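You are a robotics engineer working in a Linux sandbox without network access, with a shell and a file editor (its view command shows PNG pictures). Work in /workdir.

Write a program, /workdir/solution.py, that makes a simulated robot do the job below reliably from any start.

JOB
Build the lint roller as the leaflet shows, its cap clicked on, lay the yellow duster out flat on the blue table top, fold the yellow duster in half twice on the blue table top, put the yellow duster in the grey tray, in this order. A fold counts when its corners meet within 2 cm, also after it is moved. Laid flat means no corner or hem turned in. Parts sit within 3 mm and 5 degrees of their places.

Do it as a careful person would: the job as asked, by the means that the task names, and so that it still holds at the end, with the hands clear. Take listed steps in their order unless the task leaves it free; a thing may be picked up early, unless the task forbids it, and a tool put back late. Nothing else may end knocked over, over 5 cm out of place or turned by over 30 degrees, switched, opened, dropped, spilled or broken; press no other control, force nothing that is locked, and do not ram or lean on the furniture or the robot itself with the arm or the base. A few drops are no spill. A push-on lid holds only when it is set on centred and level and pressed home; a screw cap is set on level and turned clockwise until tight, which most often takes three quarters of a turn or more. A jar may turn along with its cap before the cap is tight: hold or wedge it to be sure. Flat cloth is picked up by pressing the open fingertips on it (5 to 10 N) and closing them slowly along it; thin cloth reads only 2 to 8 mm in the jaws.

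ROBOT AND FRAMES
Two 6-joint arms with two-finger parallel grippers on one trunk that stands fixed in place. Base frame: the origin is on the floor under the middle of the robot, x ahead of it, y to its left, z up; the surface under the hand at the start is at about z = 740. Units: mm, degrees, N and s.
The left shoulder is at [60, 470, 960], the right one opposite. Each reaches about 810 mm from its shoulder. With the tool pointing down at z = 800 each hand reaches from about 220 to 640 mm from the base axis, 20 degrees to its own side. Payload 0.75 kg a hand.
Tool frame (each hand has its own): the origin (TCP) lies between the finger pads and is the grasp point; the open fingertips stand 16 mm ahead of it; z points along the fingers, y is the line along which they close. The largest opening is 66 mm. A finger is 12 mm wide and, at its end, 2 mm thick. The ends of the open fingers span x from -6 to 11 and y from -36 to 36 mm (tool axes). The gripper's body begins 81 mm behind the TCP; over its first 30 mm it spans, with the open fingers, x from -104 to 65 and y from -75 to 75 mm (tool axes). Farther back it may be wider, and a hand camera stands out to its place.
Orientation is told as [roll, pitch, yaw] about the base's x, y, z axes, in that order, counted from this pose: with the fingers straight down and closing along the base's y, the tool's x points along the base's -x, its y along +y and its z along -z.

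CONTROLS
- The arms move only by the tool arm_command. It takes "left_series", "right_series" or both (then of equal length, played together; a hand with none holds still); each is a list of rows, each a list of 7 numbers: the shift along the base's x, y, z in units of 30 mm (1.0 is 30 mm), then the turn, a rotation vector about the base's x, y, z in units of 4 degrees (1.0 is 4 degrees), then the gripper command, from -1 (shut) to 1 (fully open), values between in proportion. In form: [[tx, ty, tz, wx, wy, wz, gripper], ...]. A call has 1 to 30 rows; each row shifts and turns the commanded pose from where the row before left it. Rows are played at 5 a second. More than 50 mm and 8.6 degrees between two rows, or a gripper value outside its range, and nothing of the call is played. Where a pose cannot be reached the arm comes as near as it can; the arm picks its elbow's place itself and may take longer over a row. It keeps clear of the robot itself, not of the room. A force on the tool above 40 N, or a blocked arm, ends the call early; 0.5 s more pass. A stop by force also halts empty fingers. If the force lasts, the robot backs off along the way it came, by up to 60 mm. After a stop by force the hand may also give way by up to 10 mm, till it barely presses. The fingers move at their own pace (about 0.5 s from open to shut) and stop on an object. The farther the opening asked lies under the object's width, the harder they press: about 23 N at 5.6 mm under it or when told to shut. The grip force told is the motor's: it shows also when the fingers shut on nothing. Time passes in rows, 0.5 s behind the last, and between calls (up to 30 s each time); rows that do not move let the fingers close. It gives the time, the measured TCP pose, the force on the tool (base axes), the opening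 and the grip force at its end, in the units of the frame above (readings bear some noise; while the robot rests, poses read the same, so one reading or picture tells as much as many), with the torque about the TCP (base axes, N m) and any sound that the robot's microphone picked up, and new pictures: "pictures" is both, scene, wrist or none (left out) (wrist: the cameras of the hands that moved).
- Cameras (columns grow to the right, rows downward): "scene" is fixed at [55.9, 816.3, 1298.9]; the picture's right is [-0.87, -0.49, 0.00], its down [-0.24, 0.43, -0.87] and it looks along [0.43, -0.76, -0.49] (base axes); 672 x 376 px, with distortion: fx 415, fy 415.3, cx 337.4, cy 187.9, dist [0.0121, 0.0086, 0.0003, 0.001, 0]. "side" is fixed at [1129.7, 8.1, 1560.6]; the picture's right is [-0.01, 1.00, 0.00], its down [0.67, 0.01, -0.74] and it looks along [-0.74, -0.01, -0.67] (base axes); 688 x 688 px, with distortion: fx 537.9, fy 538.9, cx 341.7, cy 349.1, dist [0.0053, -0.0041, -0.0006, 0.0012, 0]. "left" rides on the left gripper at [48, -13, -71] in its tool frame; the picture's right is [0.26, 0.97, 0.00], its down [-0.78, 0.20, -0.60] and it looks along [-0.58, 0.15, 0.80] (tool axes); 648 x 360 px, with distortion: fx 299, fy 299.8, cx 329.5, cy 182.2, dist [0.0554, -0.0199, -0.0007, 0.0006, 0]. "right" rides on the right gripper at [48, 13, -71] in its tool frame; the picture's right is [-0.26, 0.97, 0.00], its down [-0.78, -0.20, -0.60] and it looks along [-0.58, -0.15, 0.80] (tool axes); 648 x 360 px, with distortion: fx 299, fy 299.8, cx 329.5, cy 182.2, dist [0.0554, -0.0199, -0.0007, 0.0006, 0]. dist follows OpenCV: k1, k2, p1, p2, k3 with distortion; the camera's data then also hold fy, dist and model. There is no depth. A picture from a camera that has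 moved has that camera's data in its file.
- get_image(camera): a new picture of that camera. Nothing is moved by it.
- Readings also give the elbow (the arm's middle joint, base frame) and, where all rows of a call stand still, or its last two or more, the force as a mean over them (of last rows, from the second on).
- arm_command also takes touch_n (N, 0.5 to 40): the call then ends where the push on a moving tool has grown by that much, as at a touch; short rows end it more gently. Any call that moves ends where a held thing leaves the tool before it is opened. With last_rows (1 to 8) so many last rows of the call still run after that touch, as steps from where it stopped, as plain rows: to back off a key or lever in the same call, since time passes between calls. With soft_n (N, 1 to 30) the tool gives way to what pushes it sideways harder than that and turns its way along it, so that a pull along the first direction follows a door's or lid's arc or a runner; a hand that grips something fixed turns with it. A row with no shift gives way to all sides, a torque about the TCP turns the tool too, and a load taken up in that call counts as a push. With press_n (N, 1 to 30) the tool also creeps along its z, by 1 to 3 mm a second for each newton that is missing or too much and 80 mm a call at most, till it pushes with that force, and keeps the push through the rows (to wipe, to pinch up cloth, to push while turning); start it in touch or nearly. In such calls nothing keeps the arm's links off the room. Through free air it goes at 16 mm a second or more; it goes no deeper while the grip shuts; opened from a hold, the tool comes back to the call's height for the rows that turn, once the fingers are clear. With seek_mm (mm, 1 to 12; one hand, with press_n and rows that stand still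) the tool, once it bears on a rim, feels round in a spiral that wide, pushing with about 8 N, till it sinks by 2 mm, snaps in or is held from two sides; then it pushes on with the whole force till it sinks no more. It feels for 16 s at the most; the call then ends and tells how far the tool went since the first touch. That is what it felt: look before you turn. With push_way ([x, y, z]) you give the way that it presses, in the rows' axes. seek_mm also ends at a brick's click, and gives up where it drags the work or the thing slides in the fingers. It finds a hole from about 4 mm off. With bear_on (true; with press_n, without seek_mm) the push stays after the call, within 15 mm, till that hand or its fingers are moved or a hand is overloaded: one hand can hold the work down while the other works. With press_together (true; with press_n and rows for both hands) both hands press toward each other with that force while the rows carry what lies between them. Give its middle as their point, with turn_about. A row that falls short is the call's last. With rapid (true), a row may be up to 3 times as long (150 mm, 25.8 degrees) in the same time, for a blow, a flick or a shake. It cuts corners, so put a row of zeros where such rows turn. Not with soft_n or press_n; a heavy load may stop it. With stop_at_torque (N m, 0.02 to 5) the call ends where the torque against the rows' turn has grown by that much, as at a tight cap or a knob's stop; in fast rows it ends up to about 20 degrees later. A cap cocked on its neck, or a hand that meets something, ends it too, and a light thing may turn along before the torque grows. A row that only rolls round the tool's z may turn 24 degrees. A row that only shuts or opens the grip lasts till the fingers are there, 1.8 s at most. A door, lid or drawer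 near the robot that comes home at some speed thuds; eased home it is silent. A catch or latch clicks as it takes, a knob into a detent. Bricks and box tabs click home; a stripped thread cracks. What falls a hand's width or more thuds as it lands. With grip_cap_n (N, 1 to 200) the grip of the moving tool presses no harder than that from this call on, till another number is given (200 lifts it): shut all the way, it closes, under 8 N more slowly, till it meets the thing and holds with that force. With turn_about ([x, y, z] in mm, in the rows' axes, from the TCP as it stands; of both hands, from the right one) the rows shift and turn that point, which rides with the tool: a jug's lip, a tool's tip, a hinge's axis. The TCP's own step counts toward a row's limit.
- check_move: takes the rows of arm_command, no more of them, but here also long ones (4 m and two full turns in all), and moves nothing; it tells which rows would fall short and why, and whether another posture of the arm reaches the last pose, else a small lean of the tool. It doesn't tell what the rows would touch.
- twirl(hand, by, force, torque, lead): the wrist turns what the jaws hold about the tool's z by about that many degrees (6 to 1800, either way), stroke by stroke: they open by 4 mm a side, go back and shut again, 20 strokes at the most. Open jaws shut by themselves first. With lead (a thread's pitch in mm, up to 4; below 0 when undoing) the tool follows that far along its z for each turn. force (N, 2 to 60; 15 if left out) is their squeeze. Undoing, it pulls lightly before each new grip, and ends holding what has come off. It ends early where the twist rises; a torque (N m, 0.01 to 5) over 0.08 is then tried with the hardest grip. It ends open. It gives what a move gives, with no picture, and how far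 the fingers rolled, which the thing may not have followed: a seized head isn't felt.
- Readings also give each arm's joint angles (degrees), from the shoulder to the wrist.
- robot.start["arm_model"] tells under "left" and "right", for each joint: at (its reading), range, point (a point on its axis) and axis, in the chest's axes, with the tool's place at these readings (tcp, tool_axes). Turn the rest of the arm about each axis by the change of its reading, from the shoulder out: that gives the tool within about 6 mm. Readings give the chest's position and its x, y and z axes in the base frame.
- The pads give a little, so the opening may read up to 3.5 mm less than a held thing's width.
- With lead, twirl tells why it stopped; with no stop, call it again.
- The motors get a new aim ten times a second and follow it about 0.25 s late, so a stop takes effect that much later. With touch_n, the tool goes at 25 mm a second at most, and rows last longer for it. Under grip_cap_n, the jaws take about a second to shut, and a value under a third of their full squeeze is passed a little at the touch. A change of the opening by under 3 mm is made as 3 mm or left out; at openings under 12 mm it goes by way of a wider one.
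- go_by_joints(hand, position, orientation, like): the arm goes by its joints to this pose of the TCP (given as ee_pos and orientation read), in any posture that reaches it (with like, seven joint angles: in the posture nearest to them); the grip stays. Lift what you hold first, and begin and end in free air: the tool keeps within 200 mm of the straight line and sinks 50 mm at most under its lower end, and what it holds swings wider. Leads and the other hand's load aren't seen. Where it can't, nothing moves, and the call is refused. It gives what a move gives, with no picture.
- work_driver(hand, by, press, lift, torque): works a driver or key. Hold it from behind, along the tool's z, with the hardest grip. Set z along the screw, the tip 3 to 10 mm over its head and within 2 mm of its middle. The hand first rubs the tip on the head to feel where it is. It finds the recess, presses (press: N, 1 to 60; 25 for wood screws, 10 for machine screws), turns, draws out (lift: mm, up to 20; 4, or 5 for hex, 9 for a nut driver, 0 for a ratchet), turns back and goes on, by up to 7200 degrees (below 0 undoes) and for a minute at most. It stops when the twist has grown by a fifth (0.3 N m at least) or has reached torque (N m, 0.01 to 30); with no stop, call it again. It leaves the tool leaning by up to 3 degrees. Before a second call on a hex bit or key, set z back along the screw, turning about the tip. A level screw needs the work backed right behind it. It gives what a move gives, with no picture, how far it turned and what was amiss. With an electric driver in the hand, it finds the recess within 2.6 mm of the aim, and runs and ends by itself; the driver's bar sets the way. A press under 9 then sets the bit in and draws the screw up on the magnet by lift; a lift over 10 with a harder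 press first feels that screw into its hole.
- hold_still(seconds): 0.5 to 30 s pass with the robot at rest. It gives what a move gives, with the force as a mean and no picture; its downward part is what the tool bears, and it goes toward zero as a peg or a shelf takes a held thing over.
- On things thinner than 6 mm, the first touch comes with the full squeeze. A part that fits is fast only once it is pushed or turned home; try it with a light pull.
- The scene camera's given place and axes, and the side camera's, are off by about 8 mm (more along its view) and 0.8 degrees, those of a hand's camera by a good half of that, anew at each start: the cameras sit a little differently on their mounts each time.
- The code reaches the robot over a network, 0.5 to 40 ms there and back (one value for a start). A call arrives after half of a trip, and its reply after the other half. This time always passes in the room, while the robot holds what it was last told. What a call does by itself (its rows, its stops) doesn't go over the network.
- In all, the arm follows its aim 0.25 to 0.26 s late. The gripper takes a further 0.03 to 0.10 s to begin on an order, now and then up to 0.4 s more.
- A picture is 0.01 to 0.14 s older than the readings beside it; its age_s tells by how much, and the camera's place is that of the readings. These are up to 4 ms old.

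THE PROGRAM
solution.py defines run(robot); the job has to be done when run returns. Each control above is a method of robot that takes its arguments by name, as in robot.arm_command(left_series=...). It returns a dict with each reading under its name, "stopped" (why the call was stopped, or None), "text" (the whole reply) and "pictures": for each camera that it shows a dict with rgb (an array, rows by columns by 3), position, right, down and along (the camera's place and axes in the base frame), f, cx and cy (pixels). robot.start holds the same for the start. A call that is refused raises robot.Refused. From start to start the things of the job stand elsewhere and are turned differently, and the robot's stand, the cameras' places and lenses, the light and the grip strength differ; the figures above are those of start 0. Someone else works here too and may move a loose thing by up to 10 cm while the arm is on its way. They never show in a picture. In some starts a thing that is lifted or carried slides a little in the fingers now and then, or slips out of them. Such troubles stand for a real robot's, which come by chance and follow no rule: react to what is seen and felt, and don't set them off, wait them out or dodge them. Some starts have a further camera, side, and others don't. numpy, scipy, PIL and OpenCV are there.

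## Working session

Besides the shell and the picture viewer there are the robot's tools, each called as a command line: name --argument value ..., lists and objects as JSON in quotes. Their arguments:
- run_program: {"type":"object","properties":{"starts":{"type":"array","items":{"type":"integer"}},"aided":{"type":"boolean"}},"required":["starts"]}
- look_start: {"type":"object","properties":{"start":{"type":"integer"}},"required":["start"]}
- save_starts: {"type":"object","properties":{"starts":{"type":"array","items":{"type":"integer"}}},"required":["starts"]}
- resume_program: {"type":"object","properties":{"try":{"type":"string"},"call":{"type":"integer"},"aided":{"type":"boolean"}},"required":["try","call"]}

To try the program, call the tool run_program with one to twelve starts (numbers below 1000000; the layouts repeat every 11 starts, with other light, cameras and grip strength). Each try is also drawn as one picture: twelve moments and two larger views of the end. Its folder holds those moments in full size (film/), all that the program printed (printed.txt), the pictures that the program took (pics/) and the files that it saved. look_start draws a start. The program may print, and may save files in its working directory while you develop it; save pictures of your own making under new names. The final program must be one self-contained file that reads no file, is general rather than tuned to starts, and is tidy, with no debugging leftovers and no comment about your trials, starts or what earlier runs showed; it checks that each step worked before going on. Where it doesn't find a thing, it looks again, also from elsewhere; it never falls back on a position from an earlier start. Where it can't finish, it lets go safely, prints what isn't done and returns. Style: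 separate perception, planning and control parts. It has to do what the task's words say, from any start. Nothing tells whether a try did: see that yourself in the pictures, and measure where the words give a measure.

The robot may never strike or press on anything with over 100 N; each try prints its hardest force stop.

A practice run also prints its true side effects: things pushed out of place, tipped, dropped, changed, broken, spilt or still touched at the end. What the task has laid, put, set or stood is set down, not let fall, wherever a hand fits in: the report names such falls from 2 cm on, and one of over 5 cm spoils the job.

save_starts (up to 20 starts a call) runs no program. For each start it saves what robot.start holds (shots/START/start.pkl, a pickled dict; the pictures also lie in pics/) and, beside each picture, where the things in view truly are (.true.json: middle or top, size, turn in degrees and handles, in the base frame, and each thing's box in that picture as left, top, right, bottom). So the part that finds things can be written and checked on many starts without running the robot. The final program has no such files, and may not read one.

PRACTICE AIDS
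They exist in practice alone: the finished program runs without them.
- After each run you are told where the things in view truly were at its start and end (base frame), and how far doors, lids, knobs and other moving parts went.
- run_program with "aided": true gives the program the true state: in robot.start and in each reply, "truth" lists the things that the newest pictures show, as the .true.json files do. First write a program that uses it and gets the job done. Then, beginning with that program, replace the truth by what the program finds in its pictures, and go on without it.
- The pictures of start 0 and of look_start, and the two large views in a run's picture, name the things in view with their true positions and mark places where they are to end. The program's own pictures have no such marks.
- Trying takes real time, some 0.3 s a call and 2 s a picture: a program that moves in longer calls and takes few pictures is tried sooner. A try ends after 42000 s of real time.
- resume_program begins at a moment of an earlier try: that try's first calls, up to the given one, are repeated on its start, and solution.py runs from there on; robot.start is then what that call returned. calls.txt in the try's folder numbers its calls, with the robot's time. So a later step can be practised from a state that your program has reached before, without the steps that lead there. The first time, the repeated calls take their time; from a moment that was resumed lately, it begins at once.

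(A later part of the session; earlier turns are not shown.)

```bash
cd /workdir && wc -l src/*.py && cat src/j_folding.py
```

```text
   243 src/a_geometry.py
   391 src/b_vision.py
   110 src/c_scene.py
   126 src/d_cloth.py
   528 src/e_planning.py
   118 src/f_control.py
    76 src/g_survey.py
   324 src/h_roller.py
   322 src/i_duster.py
   281 src/j_folding.py
  2519 total


# ======================================================================================
# The job: folding the duster and putting it away
# ======================================================================================

# Carried corners come to lie this much farther than their flap is long, as one layer or two take up their slack.
FLAP_GAINS = {1: 0, 2: 4}
LANDING = [(-105, 124), (-69, 104), (-33, 64), (-15, 36), (0, SWEEP_HEIGHT)]


def look_at_rectangle(rig, centre, size, z=CLOTH_Z):
    """The corners of the duster, which has to lie near a place as a rectangle of a given length and width."""
    aheads = (-130, 0, 130) if size[0] > 200 else (-70, 70)
    cloth = look_over(rig, "right", [centre + [ahead, 0] for ahead in aheads], 15, z)
    corners = cloth.corners()
    errors = np.sort(sides_of(corners))[::-1] - np.repeat(size, 2)
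    c=duster(rig,tag=f'RECT {size} sides {sides_of(corners)} faults {np.array(rim_faults(cloth,corners))}'); note('GAPS',np.sort(norm(c[:,None,:2]-c[None,:,:2])[np.triu_indices(4,1)]).round()) #D
    if errors.max() > 22 or errors.min() < -18:
        raise Setback("the duster doesn't lie as it should")
    return corners


def see_corner(rig, hand, guess, ways, **options):
    """Where a hand's camera shows a corner of the duster whose sides run two given ways."""
    view = rig.look(hand, **options)
    for shift in sorted(product((0, 22, -22), repeat=2), key=norm):
        corner = find_corner(view, guess + np.array(shift) @ ways, ways)
        if corner is not None:
            better = find_corner(view, corner, ways)
            note('  corner',hand,guess,shift,corner,better) #D
            return corner if better is None else better
    raise Setback("a corner of the duster doesn't show")


def stance_at(rig, hand, edge, inward, layers, azimuth, lean=0):
    pose = plan_edge_grip(rig.scene, rig.arms[hand], edge, inward, layers, azimuth, lean)
    if pose is None:
        raise Setback("there is no room to take the duster's edge")
    return pose


def draw_ahead(rig, line, inward):
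    """Slide an edge away from the robot's base until the hands can take it. Returns by how much."""
    shift = too_near_by(line) * inward
    if norm(shift) > 8:
        poses = {hand: stance_at(rig, hand, line.end(hand) + DRAW_DEPTH * inward, inward, 1, line.azimuth(hand), line.lean(hand))
                 for hand in HANDS}
        for hand in HANDS:
            rig.travel(hand, backed_off(poses[hand], 42), opening=PINCH_OPENING)
        touch_down(rig, poses)
        rig.move_all({hand: rig.pose(hand).shifted(at_height(shift + 10 * inward, 0)) for hand in HANDS}, 4, **PRESS)
        rig.move_all({hand: backed_off(rig.pose(hand), 50) for hand in HANDS}, 10)
        park(rig, ["left"])
        duster(rig,tag='drawn ahead') #D
    return shift


def take_corner(rig, hand, corner, line, inward, layers):
    """Take a corner of the edge that runs along a line, with a flap between the fingers.

    Returns the flap's length and the corner's distance to the side. Only an upright finger gets under all the layers.
    """
    ways = inward, -SIDES[hand] * toward(line.angle)

    def plan():
        return stance_at(rig, hand, corner + MARGINS[layers][hand] * ways[1], inward, layers, line.azimuth(hand))

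    rig.travel(hand, backed_off(plan(), 42), opening=EDGE_OPENINGS[layers])
    corner = see_corner(rig, hand, corner, ways)
    touch_down(rig, {hand: plan()}, 10)
    level(rig, hand)
    corner = see_corner(rig, hand, corner, ways, **FIRM_PRESS)
    overhang = np.array(ways) @ (rig.tips(hand)[:2] + EDGE_OPENINGS[layers] / 2 * inward - corner)
    o0=overhang.round(1); t0=rig.tips(hand); duster(rig,tag=f'pressed {rig.tips(hand)}') #D
    gather(rig, {hand: scooping(rig.pose(hand), inward, layers)}, FIRM_PRESS)
    t1=rig.tips(hand) #D
    check_hold(rig, [hand])
    # The right hand comes first, and then leans away for both.
    axes = tool_axes(line.azimuth(hand), sum(map(line.lean, HANDS)) * (hand == "right"))
    rig.lead({hand: [Pose(at_height(rig.tips(hand)[:2] - 4 * inward, TABLE_Z + 7), axes)]}, 4)
    red = find_line(rig.look(hand), rig.tips(hand)[:2], inward, np.arange(18, 54, 0.5), CLOTH_Z + 2 * layers)
    tips=rig.tips(hand)[:2]; c=duster(rig,tag=f'shut {rig.tips(hand)}'); note('  =FLAP',hand,o0,'seen',red and round(LINE_SPACING-red),LAST[0],'w',rig.width(hand),'h',round(rig.tips(hand)[2]-740),'moved',(np.array(ways)@(t1-t0)[:2]).round(),'rel',[np.r_[np.array(ways)@(p[:2]-tips),p[2]-rig.tips(hand)[2]].round().tolist() for p in c if norm(p[:2]-tips)<70]) #D
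    return overhang if red is None else np.array([LINE_SPACING - red, overhang[1]])


def take_edge(rig, ends, layers):
    """Take the duster's near edge at both its ends. Returns the line that the hands hold, and what each end overhangs."""
    edge = line_through(ends)
    inward = toward(edge.angle - 90)
    shift = draw_ahead(rig, grip_line(ends, MARGINS[layers]), inward)
    line = grip_line(ends, MARGINS[layers]).shifted(shift)
    right = take_corner(rig, "right", ends["right"] + shift, line, inward, layers)
    # Raising a flap draws the edge's other end along.
    drawn = rig.tips("right")[:2] - line.end("right") - FLAPS[layers] * inward - 8 * toward(line.angle)
    left = take_corner(rig, "left", ends["left"] + shift + drawn, line, inward, layers)
    span = CLOTH_SIZE / layers - left[1] - right[1] - 4 * layers
    return Line(line_between(rig).centre, edge.angle, span), {"left": left, "right": right}


def see_far_edge(rig, line, ends):
    """Where the cameras show the ends of the edge that lies ahead of the hands, given roughly; or None."""
    way, across = toward(line.angle - 90), toward(line.angle)
    views = {hand: rig.look(hand) for hand in HANDS}
    left = find_corner(views["left"], ends["left"], (-way, -across))
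    if left is None:
        return None
    guess = ends["right"] + left - ends["left"]
    if line.span > CLOTH_SIZE / 2:
        right = find_corner(views["right"], guess, (-way, across))
    else:
        edge = find_edge(views["right"], guess - 12 * way + 35 * across, heading(-way), CLOTH_Z + 2)
        right = None if edge is None else guess - (12 + edge) * way
    note('  far corner',ends['left'],left,guess,right) #D
    return {"left": left, "right": guess if right is None else right}


def lay_on(rig, line, overhangs, ends, gain):
    """Bring the carried edge down on the far edge, whose ends are roughly known, and let go. Returns them as seen."""
    way, seen = toward(line.angle - 90), None
    for step in LANDING:
        if rig.tips("left")[2] > TABLE_Z + 50:
            seen = see_far_edge(rig, line, ends) or seen
            ends = seen or ends
        elif seen is None:
            raise Setback("the duster's far corner doesn't show")
        goal = landing_line(ends, overhangs, line.span, gain)
        rig.lead(goal.stops(toward(goal.angle - 90), [step]), 8, rest=0)
    rig.lead(goal.stops(toward(goal.angle - 90), LANDING[-1:]), 8, rest=0)
    duster(rig,tag=f'landed {rig.tips("left")} {rig.tips("right")} {goal.end("left")} {goal.end("right")}') #D
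    check_hold(rig)
    sweep_off(rig, way, 36)
    park(rig)
    return ends


def fold(rig, centre, layers):
    """Carry the near edge of the duster over onto its far edge. Returns the middle of the folded duster."""
    corners = look_at_rectangle(rig, centre, (CLOTH_SIZE, CLOTH_SIZE / layers))
    line, overhangs = take_edge(rig, end_of(corners, -side_along(corners, toward(0))), layers)
    # The duster is first drawn toward the robot, which brings its far edge within easy reach.
    way = toward(line.angle - 90)
    height, _ = plan_draw_back(rig.scene, rig.arms, line, way)
    back, far = ((x - line.centre[0]) / way[0] for x in (DRAW_BACK, FAR_EDGES[height]))
    rig.lead(line.stops(way, [(0, 45), (-15, 110), (back, height), (far - 205, 122)]), 12)
    check_hold(rig)
    line = line._replace(span=min(line.span, line_between(rig).span + 1))
    checkpoint(rig,f'upright{layers}'); note(line,overhangs,height); duster(rig,tag='upright') #D
    ends = {hand: line.end(hand) + (far - 10) * way + side * overhangs[hand][1] * toward(line.angle) for hand, side in SIDES.items()}
    return line_through(lay_on(rig, line, overhangs, ends, FLAP_GAINS[layers])).centre - CLOTH_SIZE / 4 * way


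def turn_strip(rig, centre):
    """Slide the once folded duster round on the table until it points away from the robot. Returns its middle."""
    corners = look_at_rectangle(rig, centre, (CLOTH_SIZE, CLOTH_SIZE / 2))
    plan = plan_turn(rig.scene, rig.arms, Line(corners.mean(0), heading(side_along(corners, toward(90))), CLOTH_SIZE))
    if plan is None:
        raise Setback("there is no room to turn the duster")
    centre, stops = plan
    note('turn to',centre,round(LAST[0])) #D
    poses = {hand: within_reach(rig.arms[hand], *stops[hand][0]) for hand in HANDS}
    for hand in HANDS:
        rig.travel(hand, backed_off(poses[hand], 42), opening=SHUT)
    touch_down(rig, poses)
    rig.lead({hand: stops[hand][1:] for hand in HANDS}, 6, rest=0, **PRESS)
    duster(rig,tag='turned') #D
    unload(rig, HANDS, PRESS)
    bring_to_height(rig, HANDS, 45)
    park(rig, HANDS[::-1])
    return centre


def sweep_off(rig, way, length):
    """Let go of the standing flaps, and stroke them flat over a length along a way."""
    starts = {hand: Pose(at_height(rig.tips(hand), TABLE_Z + SWEEP_HEIGHT), rig.pose(hand).R) for hand in HANDS}
    rig.move_all({hand: rig.pose(hand).shifted(at_height(SWEEP_OPENING / 2 * way, 0)) for hand in HANDS}, 3,
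                 rest=0, opening=SWEEP_OPENING, gradually=True)
    [rig.look(h) for h in HANDS]; duster(rig,tag=f'opened {[rig.tips(h) for h in HANDS]}') #D
    for ahead in SWEEP_OPENING / 2 + np.linspace(0, length, 4)[1:]:
        rig.lead({hand: [starts[hand].shifted(at_height(ahead * way, 0))] for hand in HANDS}, 4, rest=0)
    duster(rig,tag=f'swept {[rig.tips(h) for h in HANDS]}') #D
    rig.move_all({hand: rig.pose(hand).shifted(60 * UP) for hand in HANDS}, 10, rest=0)


def turn_packet(rig, centre, goal, way):
    """Slide the folded duster to a place, and turn it so that its last fold, which faces the robot, faces a given way."""
    corners = look_at_rectangle(rig, centre, (CLOTH_SIZE / 2,) * 2, CLOTH_Z + 6)
    turn = wrap(heading(way) - heading(side_along(corners, toward(180))))
    stops = [stop(*corners.mean(0) + share * (goal - corners.mean(0)), TABLE_Z + 5, 20 + (share - 0.5) * turn)
             for share in np.linspace(0, 1, 5)]
    pose = tips_at(*stops[0])
    rig.travel("right", backed_off(pose, 50), opening=OPEN)
    touch_down(rig, {"right": pose}, 14)
    rig.lead({"right": stops[1:]}, 5, rest=0, **PRESS)
    rig.look('right',**PRESS) #D
    unload(rig, ["right"], PRESS)
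    bring_to_height(rig, ["right"], 60)
    gaps(rig,'packet turned') #D


def put_in_tray(rig, centre):
    """Take the folded duster by its last fold, which holds all its layers, and draw it in over the tray's wall."""
    locate_tray(rig)
    tray = rig.scene.tray
    way = -tray.R[:2, 1]
    ready = tray.p[:2] - 275 * way
    turn_packet(rig, centre, ready, way)
    for _ in range(4):
        corners = look_at_rectangle(rig, ready, (CLOTH_SIZE / 2,) * 2, CLOTH_Z + 6)
        inward = unit(side_along(corners, -way))
        pose = stance_at(rig, "right", corners[np.argsort(corners @ inward)[:2]].mean(0), inward, 4, heading(inward) - 90)
        rig.travel("right", pose.shifted(50 * UP), opening=EDGE_OPENINGS[4])
        touch_down(rig, {"right": pose}, 16)
        level(rig, "right")
        rig.look('right',**FIRM_PRESS) #D
        gather(rig, {"right": scooping(rig.pose("right"), inward, 4)}, FIRM_PRESS)
        rig.look('right'); gaps(rig,f'scooped {rig.width("right")}') #D
        if 2.4 < rig.width("right") < 20:
            break
        release(rig, ["right"])
    else:
        raise Setback("the folded duster can't be picked up")
    # The less the duster is bent on its way, the less its layers shift.
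    first, last = rig.tips("right")[:2], tray.p[:2] + (CLOTH_SIZE / 4 - FLAPS[4] + 12) * way
    rig.lead({"right": [stop(*place, TABLE_Z + height, heading(way) + 90) for place, height in (
        (first + 12 * way, 25), (first + 40 * way, 49), (last - 110 * way, 46), (last - 60 * way, 37), (last, 20))]}, 10)
    check_hold(rig, ["right"])
    gaps(rig,'in') #D
    release(rig, ["right"])
    corners = look_at_rectangle(rig, tray.p[:2], (CLOTH_SIZE / 2,) * 2, TRAY_FLOOR + 8)
    note('INTRAY',corners-tray.p[:2]); closeup(rig,'=END') #D
    if not rig.scene.in_tray(corners, 0):
        raise Setback("the duster doesn't lie within the tray")


# ======================================================================================
# The job as a whole
# ======================================================================================

STEPS = ("build the lint roller", "lay the duster out flat", "fold the duster twice", "put the duster in the tray")


def do_job(rig):
    """Does the job, and yields from time to time how many of its steps stand done."""
    survey(rig)
    checkpoint(rig,'survey') #D
    build_roller(rig)
    for _ in range(8):
        yield 1
        try:
            budget() #D
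            locate_tray(rig)
            centre = Spreading(rig).run()
            checkpoint(rig,'flat'); note(centre) #D
            yield 2
            centre = fold(rig, centre, 1)
            checkpoint(rig,'fold1'); note(centre); gaps(rig,'=FOLD1') #D
            centre = turn_strip(rig, centre)
            checkpoint(rig,'turned'); note(centre) #D
            centre = fold(rig, centre, 2)
            checkpoint(rig,'fold2'); note(centre); closeup(rig,'=FOLD2') #D
            yield 3
            put_in_tray(rig, centre)
            yield 4
            return
        except Setback as setback:
            print(f"Spreading the duster anew: {setback}.")
            clear_hands(rig)
    raise Failure("the duster keeps going astray")


def run(robot):
    rig, done = Rig(robot), 0
    try:
        for done in do_job(rig):
            continue
    except (Failure, Setback, robot.Refused) as reason:
        print(f"Giving up: {reason}. Not done: {'; '.join(STEPS[done:])}.")
    if rig.held[BUILDER] is not None:
        let_go(rig)
    clear_hands(rig)
```

```bash
cd /workdir && cat src/i_duster.py
```

```text
# ======================================================================================
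# The job: handling the duster
# ======================================================================================

PRESS = {"press_n": 8, "push_way": [0.0, 0.0, -1.0]}
FIRM_PRESS = {**PRESS, "press_n": 14}
# While they press, the fingertips creep away from the shoulder by about this much for each newton.
CREEP = 0.55
# Once they slide, they creep by this share of that again.
SLIDING_CREEP = 0.7


def stop(x, y, z, azimuth=0.0, lean=0.0):
    return Pose(np.array([x, y, z], float), tool_axes(azimuth, lean))


def gaze(rig, hand, targets, distance, azimuth):
    """Views of those points of the table that the hand can look at."""
    views = []
    for target in targets:
        pose = plan_gaze(rig.scene, rig.arms[hand], target, distance, azimuth)
        if pose is None: note('no gaze',hand,target) #D
        if pose is not None:
            rig.travel(hand, pose, opening=OPEN)
            views.append(rig.look(hand))
            views[-1].mask(rig.scene.blocks())
    return views


def look_over(rig, hand, targets, azimuth, z=CLOTH_Z):
    """The duster's silhouette, from views of the targets or else of the whole table."""
    views = gaze(rig, hand, targets, 400, azimuth)
    cloth = Silhouette(views, *CLOTH_AREA, 2.0, z)
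    if cloth.area < 3000:
        views += gaze(rig, hand, [(x, -SIDES[hand] * y) for y in (0, 350) for x in (260, 400, 540)], 400, azimuth)
        cloth = Silhouette(views, *CLOTH_AREA, 2.0, z)
    show(cloth,'over') #D
    if cloth.area < 3000:
        raise Setback("the duster isn't in sight")
    return cloth


def holds_cloth(rig, hand):
    return rig.openings[hand] == SHUT and rig.width(hand) > 0.5


def check_hold(rig, hands=HANDS):
    if not all(holds_cloth(rig, hand) for hand in hands):
        note('LOST',[rig.width(h) for h in hands]) #D
        raise Setback("the duster has slipped out of the fingers")


def line_between(rig):
    return line_through({hand: rig.tips(hand) for hand in HANDS})


def creep(rig, hand, press):
    """How far a press on the table drives a hand's fingertips away from its shoulder."""
    return at_height(CREEP * press["press_n"] * toward(rig.arms[hand].outward(rig.tips(hand))), 0)


def touch_down(rig, poses, rise=8):
    """Bring the fingertips from just above down on the cloth; from the given rise on, they feel their way."""
    poses = {hand: pose.shifted(rise * UP - creep(rig, hand, PRESS) / 2) for hand, pose in poses.items()}
    for more in (16, 4):
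        rig.move_all({hand: pose.shifted(more * UP) for hand, pose in poses.items()}, 8, rest=0)
    for hand, pose in poses.items():
        rig.settle(hand, pose, 1.5, 3)
    rig.grip(poses, None, 8 + rise // 4, grip_cap_n=200, **PRESS)


def rolled(pose, by):
    """A pose turned about the level line that runs between its fingertips."""
    return tips_at(pose.to_world(TIPS), rot(by * unit(np.cross(pose.R[:, 1], UP))) @ pose.R)


def level(rig, hand):
    """Press firmly, and roll the hand until both its fingertips bear."""
    rig.play({hand: [rig.pose(hand).shifted(creep(rig, hand, PRESS) - creep(rig, hand, FIRM_PRESS))]}, 4, **FIRM_PRESS)
    roll = 0.0
    log=[] #D
    for _ in range(8):
        torque = rig.torque(hand) @ unit(np.cross(rig.pose(hand).R[:, 1], UP))
        log.append(f'{np.degrees(np.arcsin(rig.pose(hand).R[2,1])):.1f}:{torque*100:.0f}') #D
        if abs(torque) < (0.16 if abs(roll) != 0.2 else 0.25):
            break
        roll = np.sign(torque) * (max(abs(roll) / 2, 0.2) if roll * torque < 0 else abs(roll) or 0.8)
        rig.play({hand: [rolled(rig.pose(hand), roll)]}, 2, **FIRM_PRESS)
    note('level',hand,' '.join(log)) #D


def gather(rig, paths, press=PRESS):
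    """Close the pressing fingertips along the cloth while the hands follow their paths, and take the press off them."""
    paths = {hand: [pose.shifted(-min(k / 6, 1) * SLIDING_CREEP * creep(rig, hand, press)) for k, pose in enumerate(path, 1)]
             for hand, path in paths.items()}
    stopped = rig.play(paths, 0, SHUT, gradually=True, **press)
    rig.grip(paths, SHUT, 4 if stopped else 2)
    note('  gathered',[rig.width(h) for h in paths],[rig.tips(h) for h in paths]) #D
    unload(rig, paths, press)


def unload(rig, hands, press):
    """Raise pressing fingertips just off the table, without letting them slide as the arms relax."""
    places = {hand: rig.tips(hand) for hand in hands}
    for _ in range(4):
        rig.move_all({hand: rig.pose(hand).shifted(at_height(places[hand] - rig.tips(hand), 6) + creep(rig, hand, press) / 4)
                      for hand in hands}, rest=0)


def pinch(rig, hand, pose):
    """Pinch up a pleat of cloth. Returns whether the fingers hold it."""
    rig.travel(hand, pose.shifted(45 * UP), opening=PINCH_OPENING)
    touch_down(rig, {hand: pose})
    a=rig.pose(hand); f=rig.force(hand)[2] #D
    gather(rig, {hand: [rig.pose(hand)] * 12})
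    note('pinch',hand,pose.to_world(TIPS)[:2],'az',round(wrap(heading(pose.R[:,1])-90)),'lean',round(lean_of(pose)),a.p-pose.p,'F',f,'w',rig.width(hand)) #D
    return holds_cloth(rig, hand)


def take_tip(rig, hand, tip, way, azimuths=None):
    """Look closely at a tip of the duster that points a given way, and pinch it."""
    arm = rig.arms[hand]
    outward = arm.outward(tip)
    for attempt in range(3):
        targets = [tip - 20 * way + ahead * toward(outward) for ahead in (-35, 35)]
        near = Silhouette(gaze(rig, hand, targets, 240, outward), tip - 120, tip + 120, 1.0)
        rim = near.rim[near.sure & (norm(near.rim - tip) < 60)]
        if not len(rim):
            show(near,'nothing') #D
            break
        tip = rim[(rim @ way).argmax()]
        pose = plan_pinch(rig.scene, arm, near, tip - 10 * attempt * way,
                          outward + np.arange(-110, 111, 10) if azimuths is None else azimuths)
        show(near,'near',[tip]+([] if pose is None else [pose.to_world(TIPS+[0,y,0])[:2] for y in (-23,23)])) #D
        if pose is None:
            break
        if pinch(rig, hand, pose):
            return
    note('take_tip failed',hand) #D
    raise Setback("a tip of the duster can't be pinched")


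def release(rig, hands, opening=PINCH_OPENING):
    """Open the fingers slowly and draw them off the cloth."""
    rig.grip(hands, opening, 1 + int(opening / 6.5), gradually=True)
    rig.move_all({hand: backed_off(rig.pose(hand), 80) for hand in hands}, 12)


def bring_to_height(rig, hands, height):
    rig.lead({hand: [Pose(at_height(rig.tips(hand), TABLE_Z + height), rig.pose(hand).R)] for hand in hands}, 15)


def clear_hands(rig):
    """Set down what the hands still hold of the duster, and take them out of the way."""
    holding_hands = [hand for hand in HANDS if holds_cloth(rig, hand)]
    if holding_hands:
        bring_to_height(rig, holding_hands, 45)
        release(rig, holding_hands)
    park(rig, sorted(HANDS, key=lambda hand: -rig.tips(hand)[2]))


def tauten(rig, most):
    """Move the hands apart until the cloth pulls at them. Returns the span at which it is just straight."""
    pulls = []
    while line_between(rig).span < most:
        along = at_height(toward(line_between(rig).angle), 0)
        rig.play({hand: [rig.pose(hand).shifted(4 * side * along)] for hand, side in SIDES.items()}, 0)
        check_hold(rig)
        pulls.append((rig.force("right") - rig.force("left")) @ along / 2)
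        if len(pulls) > 2 and pulls[-1] > min(pulls[1:]) + 3 or len(pulls) > 60:
            break
    note('  pulls',round(line_between(rig).span),np.array(pulls[-12:])) #D
    return line_between(rig).span - 6


# ======================================================================================
# The job: spreading the duster
# ======================================================================================

class Spreading:
    """Brings the duster from a heap to lie flat.

    The tail of a cloth that was hung up and then drawn out along the table is one of its corners,
    and the hem across from one that is held straight hangs free. So each grip leads to a better one.
    """

    def __init__(self, rig):
        self.rig = rig
        self.ground = plan_ground(rig.scene)
        self.near, self.middle = max(self.ground.near, EASY_NEAR) - 14, self.ground.middle
        self.by_hem = False

    def both(self, *places):
        """Lead both hands through places: how far from the near side, at which height, how far apart."""
        def stop_for(side, x, z, span):
            turn, lean = (90, leans_apart(span)[0]) if self.by_hem else (25, 0)
            return stop(self.near + x, self.middle + side * span / 2, TABLE_Z + z, -side * turn, lean)

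        places = np.vstack([places[:1]] + [np.linspace(a, b, 4)[1:] for a, b in zip(places, places[1:])])
        stops = {hand: [stop_for(side, *place) for place in places] for hand, side in SIDES.items()}
        stops["left"] = [given_room(self.rig.scene, self.rig.arms["left"], place, np.array([0, -1, 0]))
                         for place in stops["left"]]
        self.rig.lead(stops)
        check_hold(self.rig)

    def hang_up(self):
        """Lift the duster clear of the table and straighten it between the hands. Returns their span."""
        rig, span = self.rig, np.clip(line_between(self.rig).span - 15, 210, 290 if self.by_hem else 230)
        bring_to_height(rig, HANDS, 140)
        self.both((150, 280, span), (150, 390, span))
        span=tauten(rig, 375); duster(rig,tag=f'taut {span:.0f}'); return span #D
        return tauten(rig, 375)

    def look(self, *aheads):
        return look_over(self.rig, "right", [(self.near + ahead, self.middle - 20) for ahead in aheads], 15)

    def take_heap(self):
        """Take the duster by the right hand at the first of its tips that can be pinched."""
        for turn in (0, 60, -60, 130, -130):
            heap = self.look(70, 210, 350)
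            way = toward(self.rig.arms["right"].outward(heap.centre()) + 180 + turn)
            try:
                return take_tip(self.rig, "right", heap.tip(way), way)
            except Setback:
                continue
        raise Setback("the duster can't be picked up")

    def draw_out(self):
        """Draw the duster out to the right by the right hand, and give its tail to the left hand."""
        rig, x, y = self.rig, self.near + 110, max(self.middle, -90)
        # A thick pleat holds several layers, and less of the duster hangs from it.
        length = 270 if rig.width("right") < 4.8 else 190
        bring_to_height(rig, ["right"], 210)
        rig.lead({"right": [stop(x, y, 1130, 50), stop(x, y + 90, 1240, 55)]}, 35, rest=4)
        duster(rig,tag='hang') #D
        rig.lead({"right": [stop(x, y + 150, 1205, 55), stop(x, y + 60, 1060, 50), stop(x, y - 100, 920, 45),
                            stop(x, y - length, 830, 45)]})
        duster(rig,tag='drawn') #D
        check_hold(rig, ["right"])
        strip = look_over(rig, "left", [(x, y + 160), (x, y + 20)], -80)
        hold = rig.tips("right")[:2]
        tail = strip.rim[(norm(strip.rim - hold) * (strip.rim[:, 1] > hold[1])).argmax()]
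        take_tip(rig, "left", tail, unit(tail - hold))

    def take_tail(self, span):
        """Draw the duster out toward the robot and give its tail to the right hand."""
        slack = np.clip(span - 60, 220, 280)
        self.both((350, 375, span), (320, 290, span), (195, 135, span), (90, 60, slack), (34, 18, slack))
        duster(self.rig,tag='toward') #D
        release(self.rig, ["right"])
        take_tip(self.rig, "right", self.look(170, 310).tip(toward(-10)), toward(-10))
        self.by_hem = False

    def lay_free_hem(self, span):
        """Lay the lower part of the duster out on the near side, and let go of it."""
        self.both((-5, 355, span), (10, 335, span), (110, 295, span), (190, 262, span), (290, 165, span),
                  (280, 100, 250), (260, 22, 250))
        duster(self.rig,tag='away') #D
        release(self.rig, HANDS)
        park(self.rig, ["left"])

    def near_tips(self, cloth):
        tips = {hand: cloth.tip(toward(180 - 45 * side)) for hand, side in SIDES.items()}
        note('hem',*tips.values(),round(line_through(tips).span)) #D
        if line_through(tips).span < 200:
            raise Setback("the duster's hem doesn't lie open")
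        return tips

    def take_hem(self, tips):
        """Pinch the duster's two near corners."""
        line = line_through(tips)
        for hand in HANDS[::-1]:
            take_tip(self.rig, hand, tips[hand], toward(line.angle + 90 - 45 * SIDES[hand]),
                     line.inward(hand) + (np.arange(-30, 31, 10) if line.span < 300 else np.zeros(1)))
        self.by_hem = True

    def lay_flat(self, tips):
        """Take the near hem by its very edge, lift the duster, and lay it out toward the robot."""
        rig = self.rig
        span = take_edge(rig, tips, 1)[0].span
        self.by_hem = True
        bring_to_height(rig, HANDS, 140)
        nearer = max(EASY_NEAR - self.ground.near, 0)
        self.both((150, 280, span), (150, 400, span), *[(ahead - nearer, height, span) for ahead, height in (
            (375, 368), (385, 336), (377, 315), (335, 275), (215, 135), (120, 58), (65, 25))])
        # Near the robot's base, the hands lean away from it.
        rig.lead({hand: [Pose(np.array([self.ground.near + FLAPS[1], self.middle + side * span / 2, TABLE_Z + SWEEP_HEIGHT]),
                              rot([0, 0.65 * nearer, 0]) @ tool_axes(-90 * side, 0))] for hand, side in SIDES.items()}, 10)
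        duster(rig,tag='laid') #D
        sweep_off(rig, toward(180), 30)
        rig.move_all({hand: rig.pose(hand).shifted([50, 0, 20]) for hand in HANDS}, rest=0)
        park(rig, ["left"])

    def is_flat(self, cloth):
        corners = cloth.corners()
        cut, stray = rim_faults(cloth, corners)
        duster(self.rig,tag=f'FLAT? sides {sides_of(corners)} cut {cut:.1f} stray {stray:.1f} area {cloth.area/350**2:.3f}') #D
        return np.abs(sides_of(corners) - CLOTH_SIZE - 3).max() < 13 and cut < 12 and stray < 9

    def run(self):
        """Returns the middle of the flat duster."""
        self.take_heap()
        self.draw_out()
        self.take_tail(self.hang_up())
        for _ in range(9):
            span = self.hang_up()
            budget() #D
            if span > 355:
                self.take_tail(span)
                continue
            self.lay_free_hem(span)
            tips = self.near_tips(self.look(80, 210))
            if abs(line_through(tips).span - CLOTH_SIZE) < 13:
                self.lay_flat(tips)
                cloth = self.look(40, 175, 310)
                if self.is_flat(cloth):
                    return cloth.centre()
                tips = self.near_tips(cloth)
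            self.take_hem(tips)
        raise Setback("the duster doesn't come to lie flat")
```

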